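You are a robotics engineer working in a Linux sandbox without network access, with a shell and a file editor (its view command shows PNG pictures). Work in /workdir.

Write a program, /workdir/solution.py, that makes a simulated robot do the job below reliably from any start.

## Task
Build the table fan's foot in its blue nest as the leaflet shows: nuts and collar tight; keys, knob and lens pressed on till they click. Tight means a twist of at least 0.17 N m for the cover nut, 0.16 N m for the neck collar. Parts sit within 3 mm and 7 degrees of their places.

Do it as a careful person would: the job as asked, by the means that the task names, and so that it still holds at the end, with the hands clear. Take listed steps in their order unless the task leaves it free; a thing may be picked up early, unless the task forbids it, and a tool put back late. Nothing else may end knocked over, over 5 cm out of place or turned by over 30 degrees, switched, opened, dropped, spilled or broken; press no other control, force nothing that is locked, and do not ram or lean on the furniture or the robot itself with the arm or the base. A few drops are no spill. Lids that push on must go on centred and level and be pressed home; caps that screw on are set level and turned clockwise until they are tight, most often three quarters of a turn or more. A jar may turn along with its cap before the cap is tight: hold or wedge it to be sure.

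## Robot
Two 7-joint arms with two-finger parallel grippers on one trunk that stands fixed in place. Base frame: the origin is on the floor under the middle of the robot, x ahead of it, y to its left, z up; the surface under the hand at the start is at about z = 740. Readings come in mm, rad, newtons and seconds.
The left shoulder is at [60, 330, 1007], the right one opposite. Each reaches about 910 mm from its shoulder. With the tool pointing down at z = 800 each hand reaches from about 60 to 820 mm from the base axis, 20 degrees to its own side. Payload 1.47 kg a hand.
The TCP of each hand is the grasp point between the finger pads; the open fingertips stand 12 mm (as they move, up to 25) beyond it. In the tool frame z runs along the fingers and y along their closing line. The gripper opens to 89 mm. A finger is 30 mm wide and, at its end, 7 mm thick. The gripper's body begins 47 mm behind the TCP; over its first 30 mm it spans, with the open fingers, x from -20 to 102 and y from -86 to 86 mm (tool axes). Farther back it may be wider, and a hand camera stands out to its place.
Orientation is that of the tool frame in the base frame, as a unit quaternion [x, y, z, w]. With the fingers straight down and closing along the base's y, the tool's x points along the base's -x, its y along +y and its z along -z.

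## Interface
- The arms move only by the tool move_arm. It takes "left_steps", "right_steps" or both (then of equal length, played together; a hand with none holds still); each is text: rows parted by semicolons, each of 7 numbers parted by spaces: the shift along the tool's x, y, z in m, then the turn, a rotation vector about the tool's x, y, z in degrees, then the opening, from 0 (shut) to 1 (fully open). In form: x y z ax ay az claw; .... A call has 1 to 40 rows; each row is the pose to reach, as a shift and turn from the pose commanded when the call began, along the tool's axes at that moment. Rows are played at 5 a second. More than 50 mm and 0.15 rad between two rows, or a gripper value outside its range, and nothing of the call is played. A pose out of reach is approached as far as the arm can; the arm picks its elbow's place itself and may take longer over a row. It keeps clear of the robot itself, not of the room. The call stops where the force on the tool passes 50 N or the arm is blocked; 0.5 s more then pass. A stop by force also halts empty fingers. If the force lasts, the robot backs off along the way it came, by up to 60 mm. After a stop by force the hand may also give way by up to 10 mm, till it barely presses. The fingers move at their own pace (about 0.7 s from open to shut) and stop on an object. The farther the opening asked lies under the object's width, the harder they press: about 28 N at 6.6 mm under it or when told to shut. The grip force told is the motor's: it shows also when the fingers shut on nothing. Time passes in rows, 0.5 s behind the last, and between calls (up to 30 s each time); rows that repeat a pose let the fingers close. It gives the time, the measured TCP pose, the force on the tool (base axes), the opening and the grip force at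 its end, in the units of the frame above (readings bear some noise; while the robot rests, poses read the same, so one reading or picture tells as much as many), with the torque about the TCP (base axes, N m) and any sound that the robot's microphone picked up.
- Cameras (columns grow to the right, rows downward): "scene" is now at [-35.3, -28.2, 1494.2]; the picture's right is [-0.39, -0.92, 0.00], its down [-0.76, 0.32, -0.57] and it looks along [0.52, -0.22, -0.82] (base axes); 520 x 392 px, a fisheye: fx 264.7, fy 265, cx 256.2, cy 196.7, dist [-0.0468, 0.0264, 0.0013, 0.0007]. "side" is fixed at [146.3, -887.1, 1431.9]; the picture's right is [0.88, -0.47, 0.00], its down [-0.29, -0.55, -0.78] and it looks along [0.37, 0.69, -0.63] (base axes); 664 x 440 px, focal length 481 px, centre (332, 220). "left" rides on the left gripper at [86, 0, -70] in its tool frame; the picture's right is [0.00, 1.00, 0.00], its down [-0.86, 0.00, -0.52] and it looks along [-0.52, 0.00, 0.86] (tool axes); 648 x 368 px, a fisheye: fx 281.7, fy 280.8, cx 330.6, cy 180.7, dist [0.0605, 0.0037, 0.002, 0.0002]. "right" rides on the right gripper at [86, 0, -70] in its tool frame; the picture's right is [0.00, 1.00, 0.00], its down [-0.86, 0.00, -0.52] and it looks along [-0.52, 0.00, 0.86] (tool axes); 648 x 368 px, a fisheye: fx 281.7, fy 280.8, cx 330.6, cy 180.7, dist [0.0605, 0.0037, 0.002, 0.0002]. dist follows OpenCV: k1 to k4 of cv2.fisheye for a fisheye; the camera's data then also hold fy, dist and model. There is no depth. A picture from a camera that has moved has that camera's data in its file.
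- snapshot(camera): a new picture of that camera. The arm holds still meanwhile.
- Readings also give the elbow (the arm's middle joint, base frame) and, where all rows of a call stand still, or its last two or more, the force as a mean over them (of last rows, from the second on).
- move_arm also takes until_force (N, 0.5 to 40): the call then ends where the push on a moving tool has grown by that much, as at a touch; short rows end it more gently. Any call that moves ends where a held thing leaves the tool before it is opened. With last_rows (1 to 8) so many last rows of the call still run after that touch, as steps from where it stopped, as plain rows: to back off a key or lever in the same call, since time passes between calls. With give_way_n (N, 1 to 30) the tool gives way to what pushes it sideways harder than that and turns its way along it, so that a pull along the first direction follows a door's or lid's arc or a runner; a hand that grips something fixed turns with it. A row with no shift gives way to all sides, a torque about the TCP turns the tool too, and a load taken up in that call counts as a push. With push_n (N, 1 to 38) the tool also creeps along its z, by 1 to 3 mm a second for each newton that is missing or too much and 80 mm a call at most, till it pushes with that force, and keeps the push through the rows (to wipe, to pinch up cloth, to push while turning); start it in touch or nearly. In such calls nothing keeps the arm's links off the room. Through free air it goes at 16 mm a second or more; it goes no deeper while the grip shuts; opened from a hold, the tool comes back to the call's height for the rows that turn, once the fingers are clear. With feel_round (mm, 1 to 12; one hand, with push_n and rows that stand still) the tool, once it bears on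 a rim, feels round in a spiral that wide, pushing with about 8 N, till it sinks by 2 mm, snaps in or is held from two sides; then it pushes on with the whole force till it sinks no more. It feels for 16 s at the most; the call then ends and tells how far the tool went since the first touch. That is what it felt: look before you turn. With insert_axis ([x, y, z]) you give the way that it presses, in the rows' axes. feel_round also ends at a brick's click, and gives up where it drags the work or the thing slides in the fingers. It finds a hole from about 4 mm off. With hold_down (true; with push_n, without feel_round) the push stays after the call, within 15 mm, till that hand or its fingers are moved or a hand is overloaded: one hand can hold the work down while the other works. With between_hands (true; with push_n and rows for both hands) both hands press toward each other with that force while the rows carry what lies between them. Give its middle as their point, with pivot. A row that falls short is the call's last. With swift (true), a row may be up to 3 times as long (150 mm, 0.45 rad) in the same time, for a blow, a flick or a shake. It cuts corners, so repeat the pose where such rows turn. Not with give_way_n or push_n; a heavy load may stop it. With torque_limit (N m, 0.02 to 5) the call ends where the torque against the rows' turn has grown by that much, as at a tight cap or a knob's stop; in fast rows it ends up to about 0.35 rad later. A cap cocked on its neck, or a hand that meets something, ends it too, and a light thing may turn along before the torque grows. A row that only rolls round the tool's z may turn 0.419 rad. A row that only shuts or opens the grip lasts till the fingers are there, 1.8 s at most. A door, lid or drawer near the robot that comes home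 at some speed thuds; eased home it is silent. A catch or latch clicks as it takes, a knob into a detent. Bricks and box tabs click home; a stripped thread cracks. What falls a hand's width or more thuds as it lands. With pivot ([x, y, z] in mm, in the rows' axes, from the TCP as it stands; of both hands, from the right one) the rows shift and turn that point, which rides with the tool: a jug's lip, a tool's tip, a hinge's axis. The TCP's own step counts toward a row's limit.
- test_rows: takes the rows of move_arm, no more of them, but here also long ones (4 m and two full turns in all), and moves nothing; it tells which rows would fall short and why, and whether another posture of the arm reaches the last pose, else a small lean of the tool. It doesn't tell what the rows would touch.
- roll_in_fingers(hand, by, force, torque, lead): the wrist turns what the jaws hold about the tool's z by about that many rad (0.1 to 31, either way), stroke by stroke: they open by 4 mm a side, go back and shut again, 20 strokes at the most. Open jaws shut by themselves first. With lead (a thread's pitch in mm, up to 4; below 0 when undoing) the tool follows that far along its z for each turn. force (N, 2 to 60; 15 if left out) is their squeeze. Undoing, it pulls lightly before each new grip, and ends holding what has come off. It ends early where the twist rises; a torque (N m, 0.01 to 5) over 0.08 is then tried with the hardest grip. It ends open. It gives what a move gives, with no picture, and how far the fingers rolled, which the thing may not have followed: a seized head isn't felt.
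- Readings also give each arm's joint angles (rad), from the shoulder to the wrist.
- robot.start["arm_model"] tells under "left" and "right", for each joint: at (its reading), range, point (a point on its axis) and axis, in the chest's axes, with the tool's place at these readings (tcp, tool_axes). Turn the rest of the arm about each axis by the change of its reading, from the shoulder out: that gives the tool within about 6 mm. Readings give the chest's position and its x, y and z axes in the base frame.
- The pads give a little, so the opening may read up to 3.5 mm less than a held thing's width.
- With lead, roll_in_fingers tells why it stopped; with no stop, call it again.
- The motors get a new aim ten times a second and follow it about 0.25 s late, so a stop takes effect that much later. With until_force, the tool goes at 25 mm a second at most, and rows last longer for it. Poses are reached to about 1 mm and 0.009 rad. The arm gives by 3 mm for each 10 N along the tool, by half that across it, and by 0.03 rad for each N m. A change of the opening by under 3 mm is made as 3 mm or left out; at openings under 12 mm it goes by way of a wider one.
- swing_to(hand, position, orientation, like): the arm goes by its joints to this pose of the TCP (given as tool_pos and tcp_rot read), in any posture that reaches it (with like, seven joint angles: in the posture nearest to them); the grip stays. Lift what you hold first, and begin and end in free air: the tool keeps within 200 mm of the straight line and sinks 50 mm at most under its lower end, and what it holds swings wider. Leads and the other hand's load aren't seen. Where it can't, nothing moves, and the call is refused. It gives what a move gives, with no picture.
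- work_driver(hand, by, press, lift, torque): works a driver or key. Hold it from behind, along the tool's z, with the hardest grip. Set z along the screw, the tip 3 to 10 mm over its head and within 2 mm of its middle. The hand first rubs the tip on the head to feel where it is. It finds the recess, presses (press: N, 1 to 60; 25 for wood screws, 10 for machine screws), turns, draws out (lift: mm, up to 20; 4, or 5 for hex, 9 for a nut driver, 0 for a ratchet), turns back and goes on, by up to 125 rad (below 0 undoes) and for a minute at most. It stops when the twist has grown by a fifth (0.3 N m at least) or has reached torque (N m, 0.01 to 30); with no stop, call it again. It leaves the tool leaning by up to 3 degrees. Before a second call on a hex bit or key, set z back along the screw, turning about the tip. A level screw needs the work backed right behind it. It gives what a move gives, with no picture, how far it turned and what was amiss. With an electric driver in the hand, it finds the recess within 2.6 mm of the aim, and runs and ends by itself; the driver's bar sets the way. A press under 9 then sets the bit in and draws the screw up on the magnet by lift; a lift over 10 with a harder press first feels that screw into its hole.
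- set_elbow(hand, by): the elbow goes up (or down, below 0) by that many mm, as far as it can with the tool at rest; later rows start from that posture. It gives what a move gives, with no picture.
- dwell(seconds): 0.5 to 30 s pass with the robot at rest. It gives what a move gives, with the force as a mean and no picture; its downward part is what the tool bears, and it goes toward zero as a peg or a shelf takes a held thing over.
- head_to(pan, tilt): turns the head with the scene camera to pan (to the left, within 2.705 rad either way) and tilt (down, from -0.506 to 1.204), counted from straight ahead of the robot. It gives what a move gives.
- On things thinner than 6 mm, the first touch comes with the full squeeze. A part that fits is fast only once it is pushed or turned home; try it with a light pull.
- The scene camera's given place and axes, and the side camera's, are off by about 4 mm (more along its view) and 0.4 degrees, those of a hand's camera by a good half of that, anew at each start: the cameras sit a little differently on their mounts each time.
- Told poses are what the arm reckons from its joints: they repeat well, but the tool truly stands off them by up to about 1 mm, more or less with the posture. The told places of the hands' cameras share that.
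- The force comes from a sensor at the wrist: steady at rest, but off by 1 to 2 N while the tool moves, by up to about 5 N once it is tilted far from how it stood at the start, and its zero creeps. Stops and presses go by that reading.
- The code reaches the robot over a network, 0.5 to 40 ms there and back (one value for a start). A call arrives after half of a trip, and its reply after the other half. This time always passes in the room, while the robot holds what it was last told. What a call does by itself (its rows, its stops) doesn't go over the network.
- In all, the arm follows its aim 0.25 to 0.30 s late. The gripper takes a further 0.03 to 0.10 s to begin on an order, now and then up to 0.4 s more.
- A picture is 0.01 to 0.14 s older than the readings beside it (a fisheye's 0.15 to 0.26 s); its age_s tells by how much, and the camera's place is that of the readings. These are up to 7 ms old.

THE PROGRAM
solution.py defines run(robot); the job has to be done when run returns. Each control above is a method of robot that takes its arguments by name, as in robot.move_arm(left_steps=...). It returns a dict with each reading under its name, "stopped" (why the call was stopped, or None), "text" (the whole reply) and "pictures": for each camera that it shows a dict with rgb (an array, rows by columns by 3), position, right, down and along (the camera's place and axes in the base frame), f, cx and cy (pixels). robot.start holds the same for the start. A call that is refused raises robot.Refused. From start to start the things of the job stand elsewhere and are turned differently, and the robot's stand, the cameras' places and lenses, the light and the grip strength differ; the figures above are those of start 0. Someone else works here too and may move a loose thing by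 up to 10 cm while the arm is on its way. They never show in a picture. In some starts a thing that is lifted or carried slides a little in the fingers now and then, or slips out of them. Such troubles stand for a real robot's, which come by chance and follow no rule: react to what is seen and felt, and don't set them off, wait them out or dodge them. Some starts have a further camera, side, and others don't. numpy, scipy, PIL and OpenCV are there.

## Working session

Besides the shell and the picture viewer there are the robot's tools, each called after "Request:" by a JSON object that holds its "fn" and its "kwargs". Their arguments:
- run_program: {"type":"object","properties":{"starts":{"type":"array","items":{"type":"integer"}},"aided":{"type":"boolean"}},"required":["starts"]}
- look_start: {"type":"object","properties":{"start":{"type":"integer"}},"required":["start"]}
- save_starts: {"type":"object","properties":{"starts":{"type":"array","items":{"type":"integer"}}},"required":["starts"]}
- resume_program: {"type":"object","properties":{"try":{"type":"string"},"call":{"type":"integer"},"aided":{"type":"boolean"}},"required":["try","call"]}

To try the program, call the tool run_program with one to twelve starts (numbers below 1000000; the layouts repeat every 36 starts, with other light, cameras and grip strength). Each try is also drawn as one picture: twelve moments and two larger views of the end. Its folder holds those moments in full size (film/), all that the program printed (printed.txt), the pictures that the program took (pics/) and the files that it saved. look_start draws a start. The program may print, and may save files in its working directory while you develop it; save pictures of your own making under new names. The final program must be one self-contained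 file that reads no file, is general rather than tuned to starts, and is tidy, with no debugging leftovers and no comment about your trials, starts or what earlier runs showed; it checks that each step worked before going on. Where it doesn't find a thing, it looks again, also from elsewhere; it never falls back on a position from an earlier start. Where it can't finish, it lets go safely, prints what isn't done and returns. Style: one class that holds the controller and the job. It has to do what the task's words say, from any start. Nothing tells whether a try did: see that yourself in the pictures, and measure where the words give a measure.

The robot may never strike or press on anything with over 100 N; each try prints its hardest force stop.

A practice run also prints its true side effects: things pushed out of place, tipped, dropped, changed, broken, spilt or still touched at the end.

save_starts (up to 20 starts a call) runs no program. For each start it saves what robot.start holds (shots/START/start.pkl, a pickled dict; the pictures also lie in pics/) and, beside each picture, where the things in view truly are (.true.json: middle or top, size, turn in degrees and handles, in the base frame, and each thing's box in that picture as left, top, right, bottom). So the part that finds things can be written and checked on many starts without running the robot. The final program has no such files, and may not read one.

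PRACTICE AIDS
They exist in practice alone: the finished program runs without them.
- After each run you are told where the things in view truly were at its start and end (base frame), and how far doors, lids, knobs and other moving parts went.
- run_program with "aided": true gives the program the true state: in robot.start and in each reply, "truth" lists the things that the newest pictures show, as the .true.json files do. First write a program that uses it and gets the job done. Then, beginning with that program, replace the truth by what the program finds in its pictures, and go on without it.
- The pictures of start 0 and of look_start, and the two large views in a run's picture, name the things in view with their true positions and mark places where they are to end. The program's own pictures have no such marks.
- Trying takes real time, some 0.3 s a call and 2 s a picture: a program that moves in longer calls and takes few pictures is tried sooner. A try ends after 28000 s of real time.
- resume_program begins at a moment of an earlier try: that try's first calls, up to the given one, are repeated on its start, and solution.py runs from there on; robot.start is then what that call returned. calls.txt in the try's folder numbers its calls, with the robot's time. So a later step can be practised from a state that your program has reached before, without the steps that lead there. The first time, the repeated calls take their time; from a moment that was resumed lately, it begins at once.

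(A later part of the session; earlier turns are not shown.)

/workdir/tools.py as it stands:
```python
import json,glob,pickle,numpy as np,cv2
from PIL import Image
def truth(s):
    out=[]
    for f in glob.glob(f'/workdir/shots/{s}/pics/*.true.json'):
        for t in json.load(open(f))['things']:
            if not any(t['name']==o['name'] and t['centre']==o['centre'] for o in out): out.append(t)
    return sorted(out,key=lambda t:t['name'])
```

View /workdir/tmp/a.png

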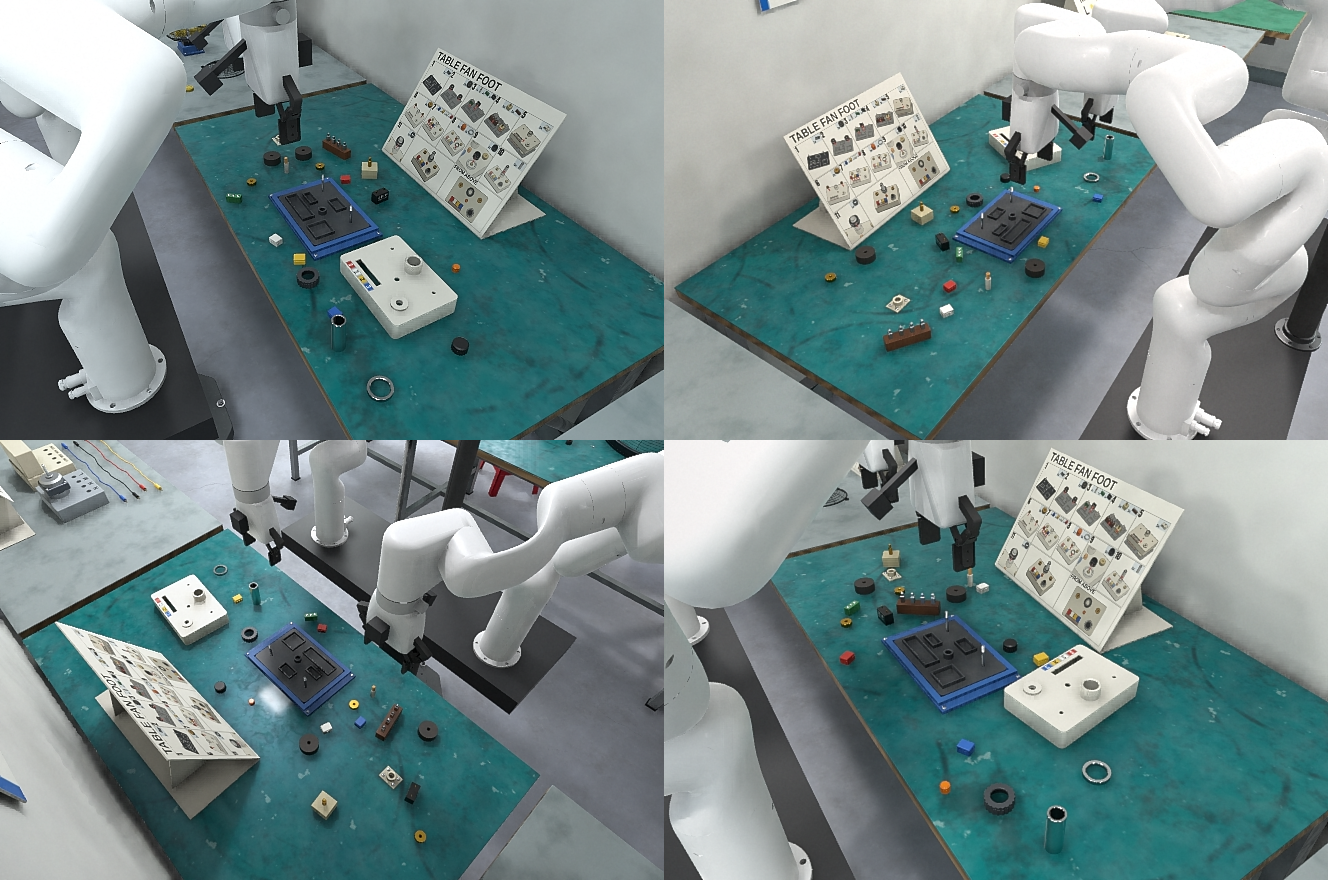

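View /workdir/tmp/b.png

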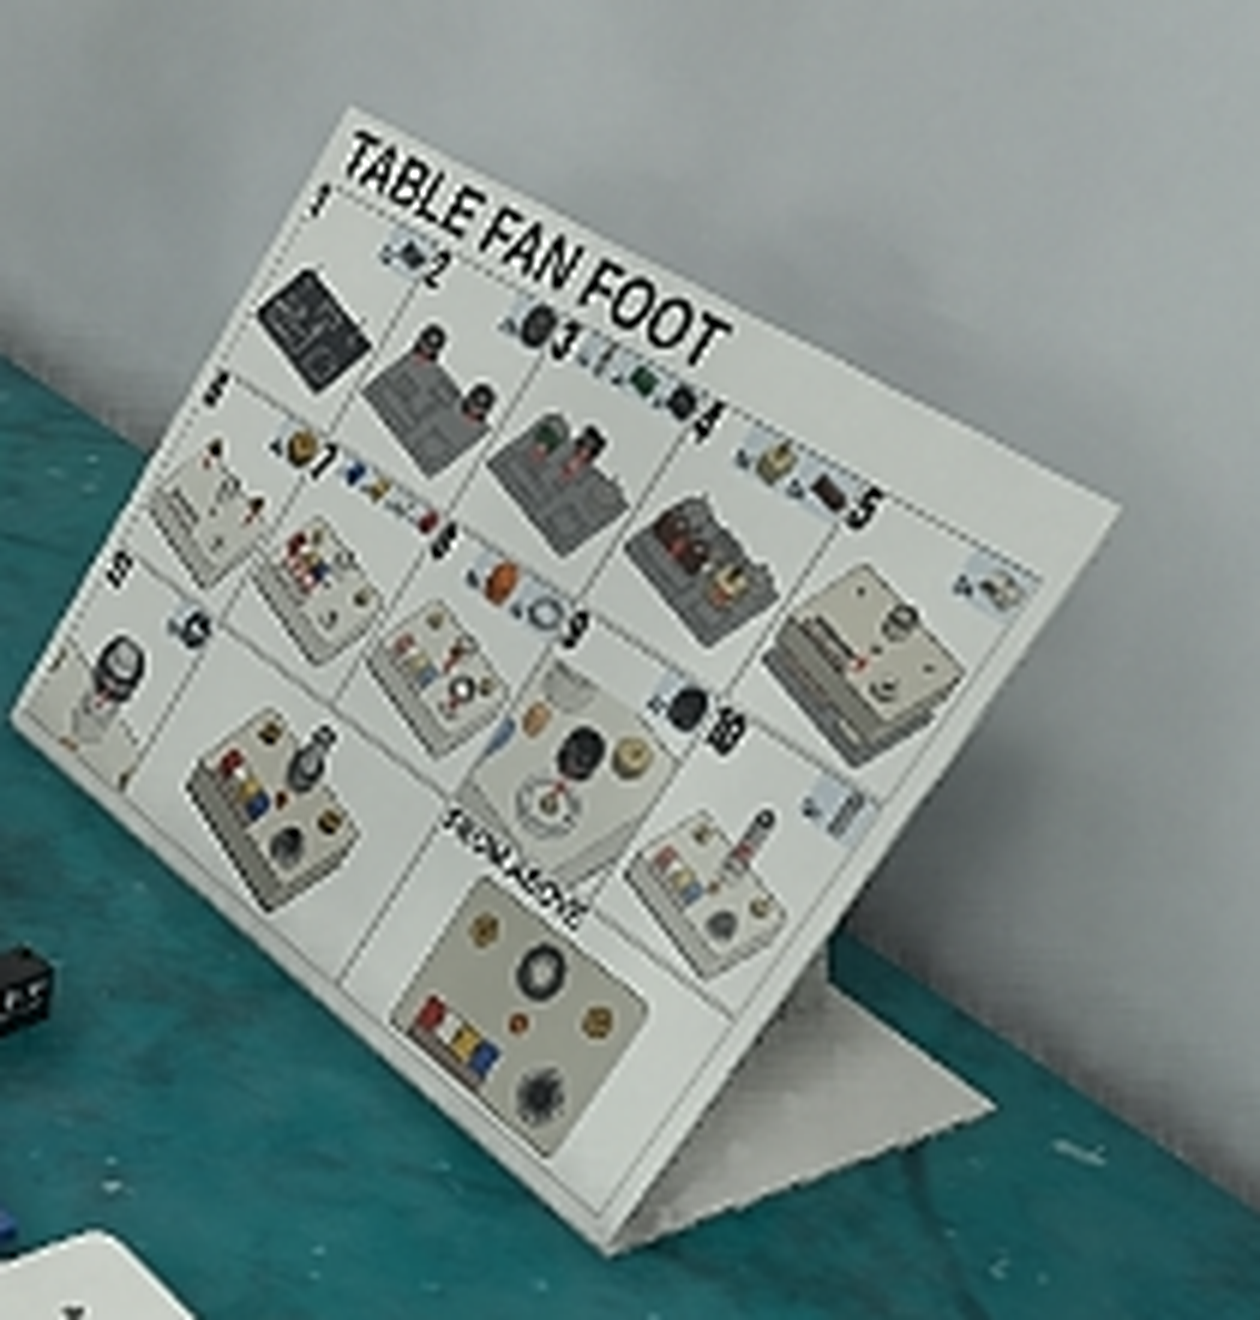

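```bash
cd /workdir; cat > geo.py <<'E'
import numpy as np, cv2, json
from PIL import Image
class Cam:
    def __init__(s,d):
        s.p=np.array(d['position'],float); s.R=np.array([d['right'],d['down'],d['along']],float)
        u,_,v=np.linalg.svd(s.R); s.R=u@v
        s.f=d['f']; s.fy=d.get('fy',d['f']); s.cx=d['cx']; s.cy=d['cy']; s.k=np.array(d['dist']) if d.get('dist') is not None else None
        s.rgb=d.get('rgb')
    def proj(s,P):
        q=(np.asarray(P,float)-s.p)@s.R.T
        if s.k is None: return np.stack([s.f*q[...,0]/q[...,2]+s.cx,s.fy*q[...,1]/q[...,2]+s.cy],-1)
        r=np.hypot(q[...,0],q[...,1])+1e-9; t=np.arctan2(r,q[...,2]); t2=t*t; k=s.k
        d=t*(1+t2*(k[0]+t2*(k[1]+t2*(k[2]+t2*k[3]))))/r
        return np.stack([s.f*q[...,0]*d+s.cx,s.fy*q[...,1]*d+s.cy],-1)
    def ray(s,uv):
        uv=np.asarray(uv,float); x=(uv[...,0]-s.cx)/s.f; y=(uv[...,1]-s.cy)/s.fy
        if s.k is None: v=np.stack([x,y,np.ones_like(x)],-1)
        else:
            d=np.hypot(x,y)+1e-12; t=d.copy(); k=s.k
            for _ in range(12):
                t2=t*t; t=d/(1+t2*(k[0]+t2*(k[1]+t2*(k[2]+t2*k[3]))))
            v=np.stack([x/d*np.sin(t),y/d*np.sin(t),np.cos(t)],-1)
        v=v@s.R; return v/np.linalg.norm(v,axis=-1,keepdims=True)
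    def at(s,uv,z):
        v=s.ray(uv); return s.p+v*((z-s.p[2])/v[...,2])[...,None]
    def plane(s,o,ex,ey,w,h,res):
        X,Y=np.meshgrid((np.arange(w)-w/2+.5)*res,(np.arange(h)-h/2+.5)*res)
        uv=s.proj(np.array(o)+X[...,None]*np.array(ex)+Y[...,None]*np.array(ey)).astype(np.float32)
        return cv2.remap(s.rgb,uv[...,0],uv[...,1],cv2.INTER_CUBIC)
def load(path):
    d=json.load(open(path[:-4]+'.json')); d['rgb']=np.array(Image.open(path).convert('RGB')); return Cam(d)
def tri(cams,uvs):
    A=np.zeros((3,3));b=np.zeros(3)
    for c,uv in zip(cams,uvs):
        v=c.ray(np.array(uv,float)); M=np.eye(3)-np.outer(v,v); A+=M; b+=M@c.p
    return np.linalg.solve(A,b)
E
python3 -c "
from geo import *
from tools import *
import pickle
c=load('shots/0/pics/000_side.png')
print(c.at(np.array([[481.,239],[382,150]]),740))
T=[]
for s in range(36):
    d=pickle.load(open(f'shots/{s}/start.pkl','rb'))
    t=truth(s); P=np.array([x['centre'] for x in t])
    cov=[x for x in t if x['name']=='top cover'][0]
    print(s,d['left_tool_pos'],d['right_tool_pos'],d['head pan, tilt'],d['chest position'],P.min(0)[:2],P.max(0)[:2],cov['centre'],cov['yaw'],cov['foot_top_z'],list(d['pictures']))
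"

```

```text
[[ 808.44092522 -337.46503337  740.        ]
 [ 823.05518966   85.86062774  740.        ]]
0 [454.4, 90.1, 1032.9] [380.5, -264.2, 1094.5] [-0.4, 0.967] [0.1, -0.0, 1007.2] [ 373. -543.] [721. 175.] [555.0, -372.0, 770.0] -90.0 [740.0, 800.0] ['scene', 'right', 'left', 'side']
1 [410.9, 213.4, 1083.0] [439.2, -146.6, 996.4] [0.112, 1.025] [0.0, -0.2, 1007.0] [ 442. -438.] [810. 440.] [741.0, -337.0, 770.0] 151.0 [740.0, 800.0] ['scene', 'right', 'left', 'side']
2 [443.5, 242.1, 1010.9] [429.8, -171.8, 997.8] [0.143, 0.935] [-0.0, -0.2, 1007.0] [ 352. -442.] [687. 496.] [587.0, -358.0, 770.0] 85.0 [740.0, 800.0] ['scene', 'right', 'left', 'side']
3 [490.6, 210.0, 995.3] [427.7, -177.0, 1043.6] [-0.258, 1.105] [0.1, 0.1, 1006.9] [ 322. -483.] [681. 379.] [608.0, -268.0, 770.0] -171.0 [740.0, 800.0] ['scene', 'right', 'left', 'side']
4 [438.1, 292.3, 1041.6] [453.2, -95.3, 1002.9] [-0.236, 1.178] [0.0, 0.0, 1007.0] [ 387. -360.] [751. 510.] [645.0, -222.0, 770.0] 44.0 [740.0, 800.0] ['scene', 'right', 'left', 'side']
5 [395.8, 298.6, 1049.5] [446.6, -121.4, 1049.4] [0.052, 1.004] [-0.2, 0.1, 1007.1] [ 389. -254.] [791. 417.] [595.0, -254.0, 770.0] -81.0 [740.0, 800.0] ['scene', 'right', 'left', 'side']
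6 [446.3, 123.5, 998.8] [555.0, -247.2, 995.7] [0.206, 1.134] [0.1, 0.0, 1007.0] [ 318. -357.] [691. 330.] [573.0, -357.0, 770.0] 78.0 [740.0, 800.0] ['scene', 'right', 'left', 'side']
7 [439.5, 144.6, 998.8] [565.5, -281.3, 986.7] [-0.101, 1.065] [-0.1, -0.1, 1007.0] [ 421. -448.] [768. 315.] [708.0, -400.0, 770.0] 92.0 [740.0, 800.0] ['scene', 'right', 'left', 'side']
8 [483.2, 400.2, 1067.7] [446.6, -122.1, 1013.9] [0.234, 0.979] [-0.1, 0.0, 1006.9] [ 354. -222.] [696. 508.] [649.0, -222.0, 770.0] -93.0 [740.0, 800.0] ['scene', 'right', 'left', 'side']
9 [427.4, 177.7, 1038.1] [428.6, -173.9, 1007.6] [-0.141, 1.051] [-0.0, -0.1, 1006.9] [ 382. -335.] [718. 548.] [690.0, -238.0, 770.0] -16.0 [740.0, 800.0] ['scene', 'right', 'left', 'side']
10 [423.2, 187.0, 1020.3] [435.4, -158.2, 1065.7] [-0.04, 0.846] [-0.0, 0.0, 1007.2] [ 387. -325.] [739. 409.] [739.0, -305.0, 770.0] 26.0 [740.0, 800.0] ['scene', 'right', 'left', 'side']
11 [436.5, 153.7, 1007.9] [393.0, -243.6, 1088.9] [0.098, 1.073] [0.1, 0.1, 1007.0] [ 384. -392.] [729. 373.] [686.0, -392.0, 770.0] -91.0 [740.0, 800.0] ['scene', 'right', 'left', 'side']
12 [434.1, 162.1, 1050.4] [417.4, -199.2, 1057.1] [0.257, 0.883] [-0.0, -0.0, 1007.1] [ 389. -331.] [755. 479.] [670.0, -238.0, 770.0] -90.0 [740.0, 800.0] ['scene', 'right', 'left', 'side']
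13 [437.7, 150.7, 1038.4] [439.7, -245.0, 991.2] [-0.201, 0.717] [-0.1, 0.1, 1007.0] [ 439. -431.] [792. 306.] [713.0, -367.0, 770.0] -4.0 [740.0, 800.0] ['scene', 'right', 'left', 'side']
14 [415.3, 327.1, 1090.0] [444.9, -127.2, 1009.5] [0.059, 0.827] [-0.0, -0.1, 1006.9] [ 433. -238.] [827. 484.] [642.0, -238.0, 770.0] -103.0 [740.0, 800.0] ['scene', 'right', 'left', 'side']
15 [457.8, 659.5, 1068.7] [427.1, -179.1, 1063.2] [-0.267, 0.59] [-0.1, -0.0, 1007.0] [ 443. -406.] [822. 363.] [730.0, -340.0, 770.0] -84.0 [740.0, 800.0] ['scene', 'right', 'left', 'side']
16 [426.5, 179.8, 1071.9] [387.8, -252.9, 1073.0] [0.058, 0.99] [-0.1, 0.0, 1006.8] [ 406. -389.] [717. 465.] [717.0, -351.0, 770.0] -11.0 [740.0, 800.0] ['scene', 'right', 'left', 'side']
17 [421.4, 190.6, 1058.1] [540.9, -261.3, 1002.7] [-0.122, 0.899] [-0.2, -0.0, 1007.0] [ 461. -449.] [749. 480.] [670.0, -275.0, 770.0] -90.0 [740.0, 800.0] ['scene', 'right', 'left', 'side']
18 [418.5, 197.1, 1054.5] [383.3, -79.9, 1076.6] [-0.173, 0.937] [0.1, 0.1, 1007.1] [ 422. -467.] [782. 432.] [733.0, -312.0, 770.0] 108.0 [740.0, 800.0] ['scene', 'right', 'left', 'side']
19 [450.5, 105.4, 994.1] [405.0, -222.2, 1088.3] [-0.269, 1.201] [0.1, 0.1, 1006.9] [ 353. -488.] [715. 343.] [685.0, -431.0, 770.0] -138.0 [740.0, 800.0] ['scene', 'right', 'left', 'side']
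20 [381.9, 86.8, 1079.8] [444.6, -218.6, 1053.1] [-0.031, 0.915] [-0.1, -0.1, 1007.3] [ 351. -455.] [799. 392.] [684.0, -455.0, 770.0] -92.0 [740.0, 800.0] ['scene', 'right', 'left', 'side']
21 [461.5, 32.4, 986.2] [449.1, -400.4, 997.1] [-0.108, 0.836] [0.1, -0.0, 1007.1] [ 326. -375.] [713. 388.] [666.0, -358.0, 770.0] -136.0 [740.0, 800.0] ['scene', 'right', 'left', 'side']
22 [383.6, 258.4, 1088.2] [375.1, -112.9, 1091.3] [0.141, 1.007] [-0.0, 0.0, 1006.9] [ 454. -320.] [787. 384.] [720.0, -320.0, 770.0] -79.0 [740.0, 800.0] ['scene', 'right', 'left', 'side']
23 [385.7, 255.7, 1094.3] [458.3, -64.8, 1019.0] [0.283, 0.721] [-0.1, 0.0, 1007.0] [ 419. -189.] [791. 544.] [746.0, -189.0, 770.0] -90.0 [740.0, 800.0] ['scene', 'right', 'left', 'side']
24 [420.3, 193.5, 1029.7] [436.7, -153.0, 1071.1] [0.021, 0.799] [-0.0, 0.1, 1006.8] [ 380. -325.] [714. 513.] [631.0, -211.0, 770.0] -86.0 [740.0, 800.0] ['scene', 'right', 'left', 'side']
25 [429.6, 172.3, 1043.2] [430.5, -171.0, 1003.1] [0.138, 1.07] [-0.2, 0.3, 1007.0] [ 379. -330.] [746. 405.] [563.0, -330.0, 770.0] -81.0 [740.0, 800.0] ['scene', 'right', 'left', 'side']
26 [390.2, 33.6, 1095.5] [354.8, -296.9, 1094.8] [0.271, 1.121] [0.1, 0.0, 1007.0] [ 360. -479.] [761. 353.] [637.0, -393.0, 770.0] 1.0 [740.0, 800.0] ['scene', 'right', 'left', 'side']
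27 [445.9, 122.4, 995.2] [442.4, -234.5, 1002.8] [0.091, 1.201] [0.0, 0.1, 1006.9] [ 338. -458.] [726. 449.] [595.0, -255.0, 770.0] -80.0 [740.0, 800.0] ['scene', 'right', 'left', 'side']
28 [387.5, 55.2, 1095.3] [413.9, -337.0, 1039.0] [-0.042, 0.948] [0.1, 0.2, 1007.1] [ 432. -434.] [773. 394.] [725.0, -358.0, 770.0] -92.0 [740.0, 800.0] ['scene', 'right', 'left', 'side']
29 [499.7, 420.9, 1053.9] [462.1, 2.8, 1024.3] [0.042, 1.038] [-0.0, 0.0, 1007.1] [ 378. -270.] [721. 502.] [685.0, -270.0, 770.0] -114.0 [740.0, 800.0] ['scene', 'right', 'left', 'side']
30 [439.0, 148.3, 997.4] [407.4, -219.5, 1084.8] [-0.295, 1.201] [0.0, -0.1, 1007.1] [ 434. -377.] [878. 401.] [673.0, -377.0, 770.0] -170.0 [740.0, 800.0] ['scene', 'right', 'left', 'side']
31 [418.0, 198.2, 1013.0] [443.1, -134.0, 1057.6] [0.206, 0.805] [0.1, 0.2, 1007.1] [ 427. -212.] [880. 437.] [684.0, -212.0, 770.0] -21.0 [740.0, 800.0] ['scene', 'right', 'left', 'side']
32 [417.2, 201.4, 1022.0] [417.8, -199.5, 1045.6] [-0.054, 0.873] [0.1, 0.3, 1006.9] [ 372. -403.] [740. 384.] [647.0, -403.0, 770.0] 61.0 [740.0, 800.0] ['scene', 'right', 'left', 'side']
33 [380.6, 92.8, 1089.0] [397.7, -236.9, 1066.4] [-0.054, 1.012] [-0.0, -0.1, 1007.0] [ 451. -390.] [856. 407.] [680.0, -390.0, 770.0] -99.0 [740.0, 800.0] ['scene', 'right', 'left', 'side']
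34 [410.8, 213.1, 1089.6] [383.0, -81.3, 1072.1] [0.157, 0.899] [-0.1, 0.1, 1007.0] [ 404. -268.] [776. 530.] [671.0, -268.0, 770.0] -22.0 [740.0, 800.0] ['scene', 'right', 'left', 'side']
35 [448.8, 113.5, 993.8] [448.2, -235.4, 990.9] [-0.009, 0.771] [0.2, -0.0, 1006.9] [ 495. -365.] [830. 447.] [762.0, -365.0, 770.0] 126.0 [740.0, 800.0] ['scene', 'right', 'left', 'side']
```

```bash
cd /workdir; cat > base.py <<'E'
import numpy as np, cv2, time, pickle
from scipy.spatial.transform import Rotation as Rot
def down(yaw=0., tilt=0.):
    """yaw 0: tool x along base -x; tilt>0 leans fingers toward the robot so that the camera looks down"""
    return (Rot.from_euler('z',yaw,degrees=True)*Rot.from_euler('y',180+tilt,degrees=True)).as_matrix()
CAM=np.array([86,0,-70.])
class Ctl:
    def __init__(s,robot):
        s.r=robot; s.last=robot.start; s.open={h:min(1,robot.start[h+'_grip_width']/89) for h in('left','right')}
    def pose(s,h):
        return np.array(s.last[h+'_tool_pos']),Rot.from_quat(s.last[h+'_tcp_rot']).as_matrix()
    def rows(s,h,way,step=45,turn=8,hold=0,op=None):
        p0,R0=s.pose(h); p,R=p0,R0; out=[]
        if op is not None: s.open[h]=op
        for q,Q in way:
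            q=np.array(q,float); rv=Rot.from_matrix(R.T@Q).as_rotvec()
            n=int(max(1,np.ceil(np.linalg.norm(q-p)/step),np.ceil(np.degrees(np.linalg.norm(rv))/turn)))
            for i in range(1,n+1):
                d=R0.T@(p+(q-p)*i/n-p0)/1000; a=Rot.from_matrix(R0.T@R@Rot.from_rotvec(rv*i/n).as_matrix()).as_rotvec(degrees=True)
                out.append(list(d)+list(a)+[s.open[h]])
            p,R=q,Q
        out+=[out[-1]]*hold
        return out
    def play(s,h,rows,**k):
        t=';'.join(' '.join('%.5f'%v for v in r) for r in rows)
        s.last=s.r.move_arm(**{h+'_steps':t},**k); return s.last
    def go(s,h,p,R,step=45,turn=8,hold=0,op=None,**k):
        rows=s.rows(h,[(p,R)],step,turn,hold,op)
        while len(rows)>40:
            s.play(h,rows[:30],**k); rows=s.rows(h,[(p,R)],step,turn,hold,op)
        r=s.play(h,rows,**k)
        if r['stopped']: print('STOP',r['stopped'])
        return r
    def snap(s,c):
        r=s.r.snapshot(camera=c); return r
    def camat(s,h,c,R):
        return s.go(h,np.array(c)-R@CAM,R)
E
cat base.py > solution.py; cat >> solution.py <<'E'
def run(robot):
    c=Ctl(robot)
    print([m for m in dir(robot) if not m.startswith('_')])
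    print(robot.start.get('truth'))
    t=time.time()
    r=c.go('left',[400,400,1050],down(0)); print(r['text'],list(r),list(r['pictures']),time.time()-t)
    for y in(-130,-10,-250):
        for z in(930,):
            t=time.time()
            r=c.camat('right',[690,y,z+30],down(0,-25)); print(r['text'],time.time()-t)
            t=time.time();r=c.snap('right'); print(r['text'],list(r),time.time()-t)
E
```

```text
(no output)
```

Request:
{"fn": "run_program", "kwargs": {"starts": [0], "aided": true}}

```text
start 0: the program ran to its end; ended at 9 s after 7 calls; force stops 0; side effects: none; picture: runs/003_start0/film.png
truly, at the start (base frame, mm): iron weight middle [523.0, 175.0, 750.0], turned -124.0 degrees; iron weight middle [609.0, 160.0, 750.0], turned -4.0 degrees; run capacitor middle [685.0, -110.0, 756.0], turned 7.0 degrees; terminal block middle [373.0, 51.0, 749.0], turned 143.0 degrees; speed switch middle [698.0, 136.0, 764.0], turned -76.0 degrees; clockwork timer middle [721.0, -2.0, 766.0], turned 58.0 degrees; pilot lamp middle [536.0, 108.0, 763.0], turned -107.0 degrees; top cover middle [555.0, -372.0, 770.0], turned -90.0 degrees; trim ring middle [413.0, -543.0, 744.0], turned 177.0 degrees; neck tube middle [394.0, -438.0, 775.0], turned 173.0 degrees; cover nut middle [620.0, 82.0, 746.0], turned -110.0 degrees; cover nut middle [435.0, 98.0, 746.0], turned 125.0 degrees; piano key middle [650.0, -2.0, 747.0], turned -113.0 degrees; piano key middle [404.0, -135.0, 747.0], turned -162.0 degrees; piano key middle [424.0, -213.0, 747.0], turned -116.0 degrees; piano key middle [420.0, -378.0, 747.0], turned -168.0 degrees
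truly, at the end (base frame, mm): iron weight middle [523.0, 175.0, 750.0], turned -124.0 degrees; iron weight middle [609.0, 160.0, 750.0], turned -4.0 degrees; run capacitor middle [685.0, -110.0, 756.0], turned 7.0 degrees; terminal block middle [373.0, 51.0, 749.0], turned 143.0 degrees; speed switch middle [698.0, 136.0, 764.0], turned -76.0 degrees; clockwork timer middle [721.0, -2.0, 766.0], turned 58.0 degrees; pilot lamp middle [536.0, 108.0, 763.0], turned -107.0 degrees; top cover middle [555.0, -372.0, 770.0], turned -90.0 degrees; trim ring middle [413.0, -543.0, 744.0], turned 177.0 degrees; neck tube middle [394.0, -438.0, 775.0], turned 173.0 degrees; cover nut middle [620.0, 82.0, 746.0], turned -110.0 degrees; cover nut middle [435.0, 98.0, 746.0], turned 125.0 degrees; piano key middle [650.0, -2.0, 747.0], turned -113.0 degrees; piano key middle [404.0, -135.0, 747.0], turned -162.0 degrees; piano key middle [424.0, -213.0, 747.0], turned -116.0 degrees; piano key middle [420.0, -378.0, 747.0], turned -168.0 degrees
t_force: [-0.5, -0.6, 0.5]
right_torque: [0.08, -0.03, 0.03]
right_grip_width: 88.8
right_finger_force: 0.1
right_joint angles: [2.983, -0.979, -2.271, 1.068, -0.983, 1.021, -2.445]
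right_elbow: [324.9, -332.0, 1142.0]
right joints allow a turn about the tool's z of: [5.411, -0.524]
chest position: [0.1, -0.0, 1007.2]
chest axes: [[1.0, 0.0001, 0.0], [-0.0001, 1.0, 0.0], [0.0, 0.0, 1.0]]
head pan, tilt: [-0.4, 0.967] 1.467620611190796
taken ['stopped', 'text', 'taken', 'truth', 'pictures'] 0.9805946350097656
time_s: 6.6
left_tool_pos: [400.5, 399.9, 1049.8]
left_tcp_rot: [-0.001, 1.0, 0.0, 0.001]
left_contact_force: [-0.1, 0.3, -0.1]
left_torque: [-0.05, -0.02, 0.0]
left_grip_width: 88.8
left_finger_force: 0.0
left_joint angles: [0.525, -0.553, -0.564, 2.224, -0.288, 1.405, -3.06]
left_elbow: [-26.1, 412.1, 1279.9]
right_tool_pos: [797.2, -66.2, 932.6]
right_tcp_rot: [0.001, 0.976, -0.002, 0.217]
right_contact_force: [-0.5, -0.5, 0.2]
right_torque: [0.06, -0.06, 0.03]
right_grip_width: 88.8
right_finger_force: 0.0
right_joint angles: [3.063, -1.367, -1.534, 0.843, -1.751, 1.421, -2.361]
right_elbow: [349.9, -300.0, 1067.9]
right hand out of reach, approached as far as the arm can: row 2 (row 2: joint 1 at its end (1 is at the shoulder); short by 16.0 mm and 0.0 rad)
right joints allow a turn about the tool's z of: [5.411, -0.698]
chest position: [0.1, -0.1, 1007.2]
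chest axes: [[1.0, -0.0001, 0.0], [0.0001, 1.0, 0.0001], [0.0, -0.0001, 1.0]]
head pan, tilt: [-0.4, 0.967] 0.7373735904693604
taken ['stopped', 'text', 'taken', 'truth', 'pictures'] 0.5613381862640381
time_s: 8.9
left_tool_pos: [400.4, 400.0, 1049.7]
left_tcp_rot: [-0.001, 1.0, 0.0, 0.001]
left_contact_force: [0.1, -0.1, 0.2]
left_torque: [0.02, 0.01, 0.0]
left_grip_width: 88.8
left_finger_force: 0.2
left_joint angles: [0.525, -0.553, -0.564, 2.224, -0.288, 1.405, -3.06]
left_elbow: [-26.0, 413.1, 1280.0]
right_tool_pos: [797.1, -247.1, 932.0]
right_tcp_rot: [-0.002, 0.977, 0.001, 0.215]
right_contact_force: [-0.8, -0.7, 0.2]
right_torque: [0.1, -0.08, 0.03]
right_grip_width: 88.8
right_finger_force: 0.0
right_joint angles: [2.559, -1.384, -1.47, 1.234, -1.693, 1.384, -2.47]
right_elbow: [327.9, -444.0, 1067.1]
right joints allow a turn about the tool's z of: [5.585, -0.524]
chest position: [0.1, -0.0, 1007.2]
chest axes: [[1.0, 0.0, 0.0], [0.0, 1.0, 0.0], [0.0, 0.0, 1.0]]
head pan, tilt: [-0.4, 0.967] 1.169053316116333
taken ['stopped', 'text', 'taken', 'truth', 'pictures'] 0.5690920352935791
```

```bash
cd /workdir; ls runs/003_start0 runs/003_start0/pics; cat runs/003_start0/calls.txt | cut -c1-200; sed -n 1p runs/003_start0/printed.txt;  sed -n 2p runs/003_start0/printed.txt | cut -c1-300; sed -n 3,25p runs/003_start0/printed.txt | cut -c1-900
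```

```text
runs/003_start0:
calls.txt
film
film.png
pics
printed.txt
solution.py

runs/003_start0/pics:
000_left.json
000_left.png
000_right.json
000_right.png
000_scene.json
000_scene.png
000_side.json
000_side.png
004_right.json
004_right.png
006_right.json
006_right.png
008_right.json
008_right.png
1 2.2 s move_arm
2 5.2 s move_arm
3 5.2 s snapshot
4 6.6 s move_arm
5 6.6 s snapshot
6 8.9 s move_arm
7 9.0 s snapshot
['Refused', 'start']
[{'name': 'iron weight', 'centre': [523.0, 175.0, 750.0], 'size': [46.0, 46.0, 20.0], 'yaw': -124.0, 'tilt': 0, 'foot_top_z': [740.0, 760.0]}, {'name': 'iron weight', 'centre': [609.0, 160.0, 750.0], 'size': [46.0, 46.0, 20.0], 'yaw': -4.0, 'tilt': 0, 'foot_top_z': [740.0, 760.0]}, {'name': 'run cap
time_s: 2.2
left_tool_pos: [400.5, 399.8, 1049.7]
left_tcp_rot: [0.0, 1.0, -0.002, 0.001]
left_contact_force: [0.2, -0.2, 0.7]
left_torque: [0.03, 0.02, -0.01]
left_grip_width: 88.8
left_finger_force: 0.2
left_joint angles: [0.529, -0.555, -0.567, 2.224, -0.288, 1.403, -3.061]
left_elbow: [-26.0, 413.2, 1279.0]
right_tool_pos: [380.5, -264.5, 1094.4]
right_tcp_rot: [0.001, 1.0, 0.0, 0.001]
right_contact_force: [-0.2, -0.1, 0.2]
right_torque: [0.02, -0.05, 0.0]
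right_grip_width: 88.8
right_finger_force: 0.1
right_joint angles: [1.293, -0.766, -0.7, 2.119, -0.464, 1.646, -2.429]
right_elbow: [45.1, -507.1, 1246.0]
left joints allow a turn about the tool's z of: [1.047, -6.283]
chest position: [0.1, -0.1, 1007.2]
chest axes: [[1.0, 0.0, 0.0], [0.0, 1.0, 0.0001], [0.0, -0.0001, 1.0]]
head pan, tilt: [-0.4, 0.967] ['stopped', 'text', 'time_s', 'left_tool_pos', 'left_tcp_rot', 'left_contact_force', 'left_torque', 'left_grip_width', 'left_finger_force', 'left_joint angles', 'left_elbow', 'right_tool_pos', 'right_tcp_rot', 'right_contact_force', 'right_torque', 'right_grip_width', 'right_finger_force', 'right_joint angles', 'right_elbow', "left joints allow a turn about the tool's z of", 'chest position', 'chest axes', 'head pan, tilt', 'truth', 'pictures'] [] 1.1383647918701172
time_s: 5.2
left_tool_pos: [400.4, 400.1, 1049.8]
```

```bash
cd /workdir; python3 -c "
from PIL import Image
W=Image.new('RGB',(1296,368*4))
for i,n in enumerate(['004','008']): W.paste(Image.open(f'runs/003_start0/pics/{n}_right.png').resize((1296,736),Image.LANCZOS),(0,736*i))
W.save('tmp/a.png')"
```

```text
(no output)
```

View /workdir/tmp/a.png

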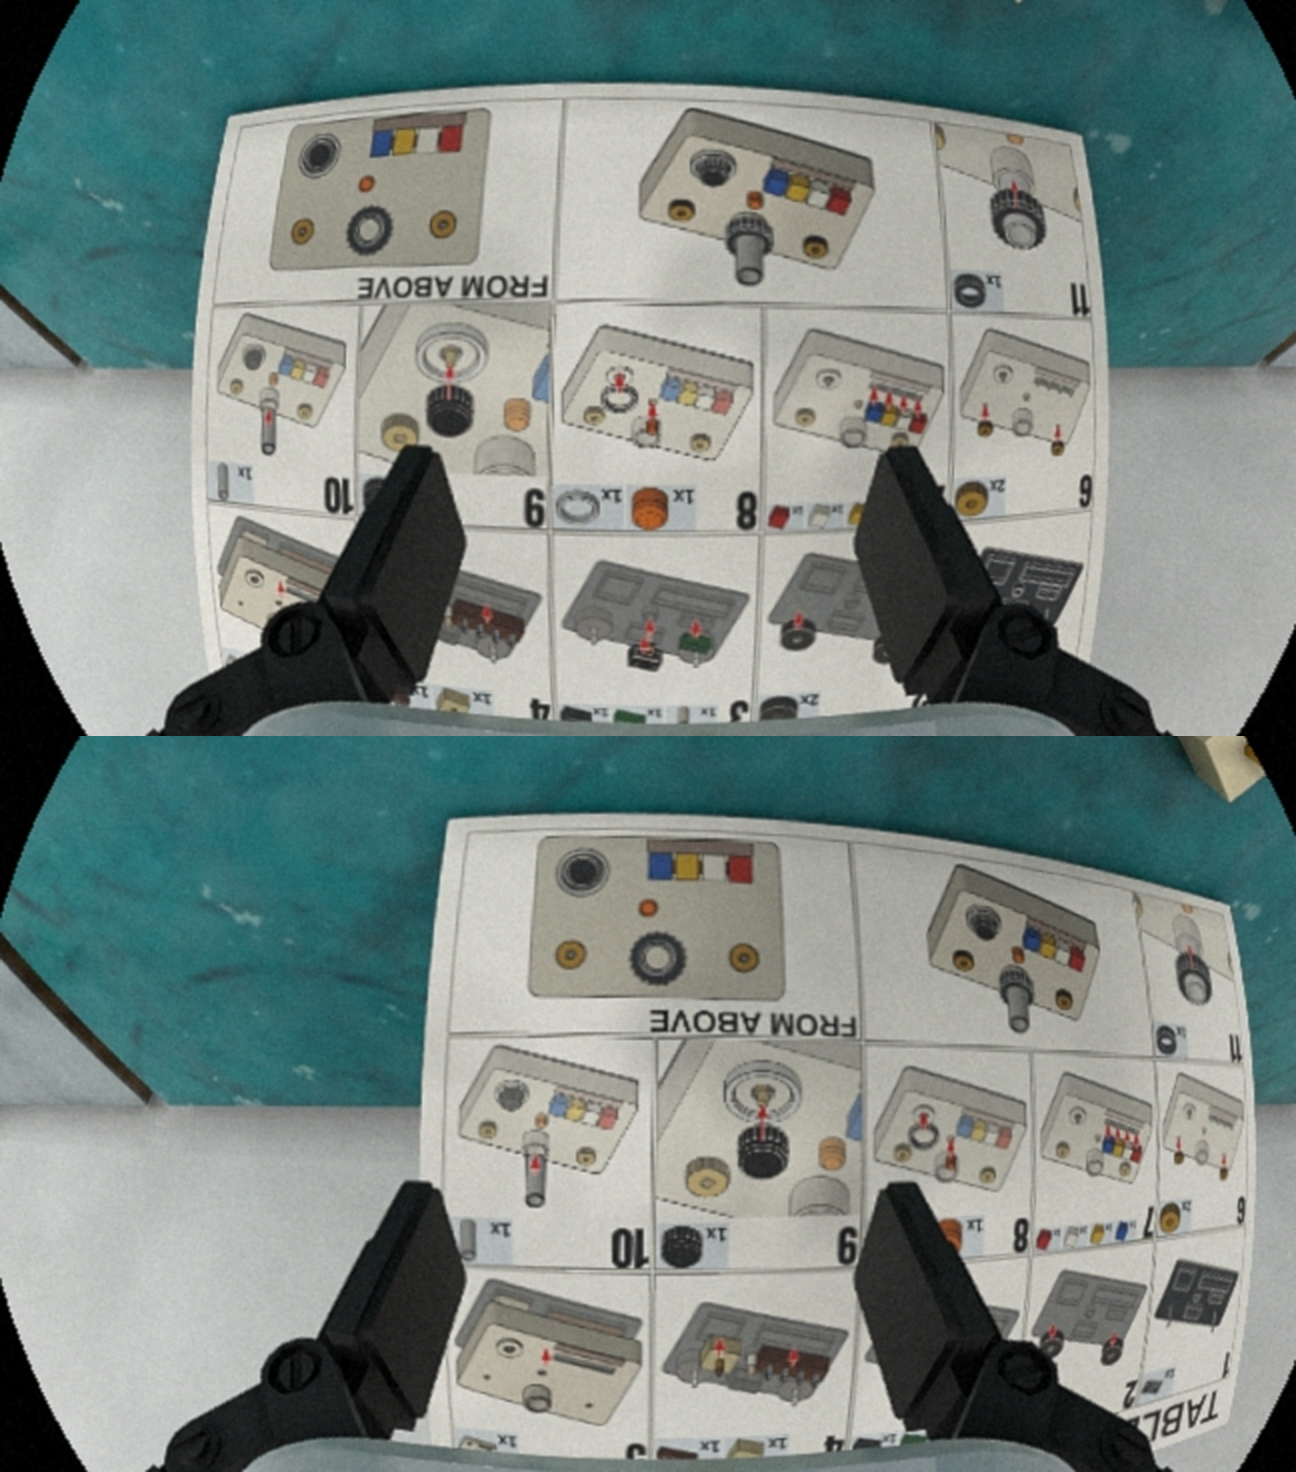

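```bash
cd /workdir; cat base.py > solution.py; cat >> solution.py <<'E'
def run(robot):
    c=Ctl(robot)
    def look(h,p,z,yaw,back=45,tilt=0):
        R=down(yaw,tilt); d=Rot.from_euler('z',yaw,degrees=True).apply([1,0,0])
        cp=np.array([p[0],p[1],z])-d*back
        q,_=c.pose(h)
        t=cp-R@CAM
        c.go(h,[t[0],t[1],max(t[2],850,q[2] if q[2]<900 else 0)],R)
        c.go(h,t,R,hold=1); c.snap(h)
        c.go(h,[t[0],t[1],max(t[2],850)],R)
    c.go('left',[400,400,1050],down(0))
    for y in(-220,-100):
        c.camat('right',[720,y,1020],down(0,-40)); c.snap('right')
    c.go('right',[500,-200,950],down(0))
    nest=[540,-95]
    for yaw in (0,90,-90): look('right',nest,930,yaw,70)
    cov=[555,-372]
    for yaw in (0,90,-90): look('right',cov,950,yaw,70)
    look('right',[413,-500],900,-90,50)
    look('right',[420,-260],880,-90,50)
    look('right',[560,-520],870,-90,50)
    look('right',[690,-340],870,0,50)
    c.go('right',[400,-400,1050],down(0))
    look('left',[698,136],885,0,60)
    look('left',[698,136],885,90,60)
    look('left',[721,-2],890,0,60)
    look('left',[685,-110],880,0,60)
    look('left',[536,108],885,90,60)
    look('left',[435,98],860,90,40)
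    look('left',[373,51],860,90,40)
    look('left',[590,260],860,90,40)
E
```

```text
(no output)
```

Request:
{"fn": "run_program", "kwargs": {"starts": [0]}}

```text
start 0: the program ran to its end; ended at 91 s after 79 calls; force stops 0; side effects: none; picture: runs/004_start0/film.png
truly, at the start (base frame, mm): iron weight middle [523.0, 175.0, 750.0], turned -124.0 degrees; iron weight middle [609.0, 160.0, 750.0], turned -4.0 degrees; run capacitor middle [685.0, -110.0, 756.0], turned 7.0 degrees; terminal block middle [373.0, 51.0, 749.0], turned 143.0 degrees; speed switch middle [698.0, 136.0, 764.0], turned -76.0 degrees; clockwork timer middle [721.0, -2.0, 766.0], turned 58.0 degrees; pilot lamp middle [536.0, 108.0, 763.0], turned -107.0 degrees; top cover middle [555.0, -372.0, 770.0], turned -90.0 degrees; trim ring middle [413.0, -543.0, 744.0], turned 177.0 degrees; neck tube middle [394.0, -438.0, 775.0], turned 173.0 degrees; cover nut middle [620.0, 82.0, 746.0], turned -110.0 degrees; cover nut middle [435.0, 98.0, 746.0], turned 125.0 degrees; piano key middle [650.0, -2.0, 747.0], turned -113.0 degrees; piano key middle [404.0, -135.0, 747.0], turned -162.0 degrees; piano key middle [424.0, -213.0, 747.0], turned -116.0 degrees; piano key middle [420.0, -378.0, 747.0], turned -168.0 degrees
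truly, at the end (base frame, mm): iron weight middle [523.0, 175.0, 750.0], turned -124.0 degrees; iron weight middle [609.0, 160.0, 750.0], turned -4.0 degrees; run capacitor middle [685.0, -110.0, 756.0], turned 7.0 degrees; terminal block middle [373.0, 51.0, 749.0], turned 143.0 degrees; speed switch middle [698.0, 136.0, 764.0], turned -76.0 degrees; clockwork timer middle [751.0, 73.0, 766.0], turned 55.0 degrees; pilot lamp middle [536.0, 108.0, 763.0], turned -107.0 degrees; top cover middle [555.0, -372.0, 770.0], turned -90.0 degrees; trim ring middle [413.0, -543.0, 744.0], turned 177.0 degrees; neck tube middle [394.0, -438.0, 775.0], turned 173.0 degrees; cover nut middle [620.0, 82.0, 746.0], turned -110.0 degrees; cover nut middle [435.0, 98.0, 746.0], turned 125.0 degrees; piano key middle [650.0, -2.0, 747.0], turned -113.0 degrees; piano key middle [404.0, -135.0, 747.0], turned -162.0 degrees; piano key middle [424.0, -213.0, 747.0], turned -116.0 degrees; piano key middle [420.0, -378.0, 747.0], turned -168.0 degrees
```

```bash
cd /workdir; cat >> tools.py <<'E'
def sheet(ims,cols,out='/workdir/tmp/a.png',labels=None):
    ims=[np.array(m) for m in ims]; h=max(m.shape[0] for m in ims); w=max(m.shape[1] for m in ims)
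    W=np.zeros((h*((len(ims)+cols-1)//cols),w*cols,3),np.uint8)
    for i,m in enumerate(ims):
        if m.ndim==2: m=np.dstack([m]*3)
        m=np.ascontiguousarray(m.clip(0,255).astype(np.uint8))
        if labels: cv2.putText(m,str(labels[i]),(3,13),0,.45,(255,255,0),1,cv2.LINE_AA)
        W[h*(i//cols):h*(i//cols)+m.shape[0],w*(i%cols):w*(i%cols)+m.shape[1]]=m
    Image.fromarray(W).save(out)
def pics(run): return [f for f in sorted(glob.glob(f'/workdir/runs/{run}*/pics/*.png')) if '/000_' not in f]
def gam(m,g=.6): return (255*(np.asarray(m)/255.)**g).astype(np.uint8)
E
python3 -c "
from tools import *
P=pics('004'); print([p[-13:] for p in P])
sheet([Image.open(p).rotate(180).crop((60,60,590,368)).resize((1060,616),Image.LANCZOS) for p in P[:2]],1)
sheet([gam(Image.open(p).crop((130,0,530,260)).resize((800,520),Image.LANCZOS)) for p in P[2:8]],2,'tmp/b.png')
"
```

```text
['004_right.png', '006_right.png', '011_right.png', '016_right.png', '021_right.png', '026_right.png', '030_right.png', '035_right.png', '039_right.png', '044_right.png', '049_right.png', '054_right.png', '/060_left.png', '/065_left.png', '/070_left.png', '/075_left.png', '/079_left.png', '/084_left.png', '/089_left.png', '/093_left.png']
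```

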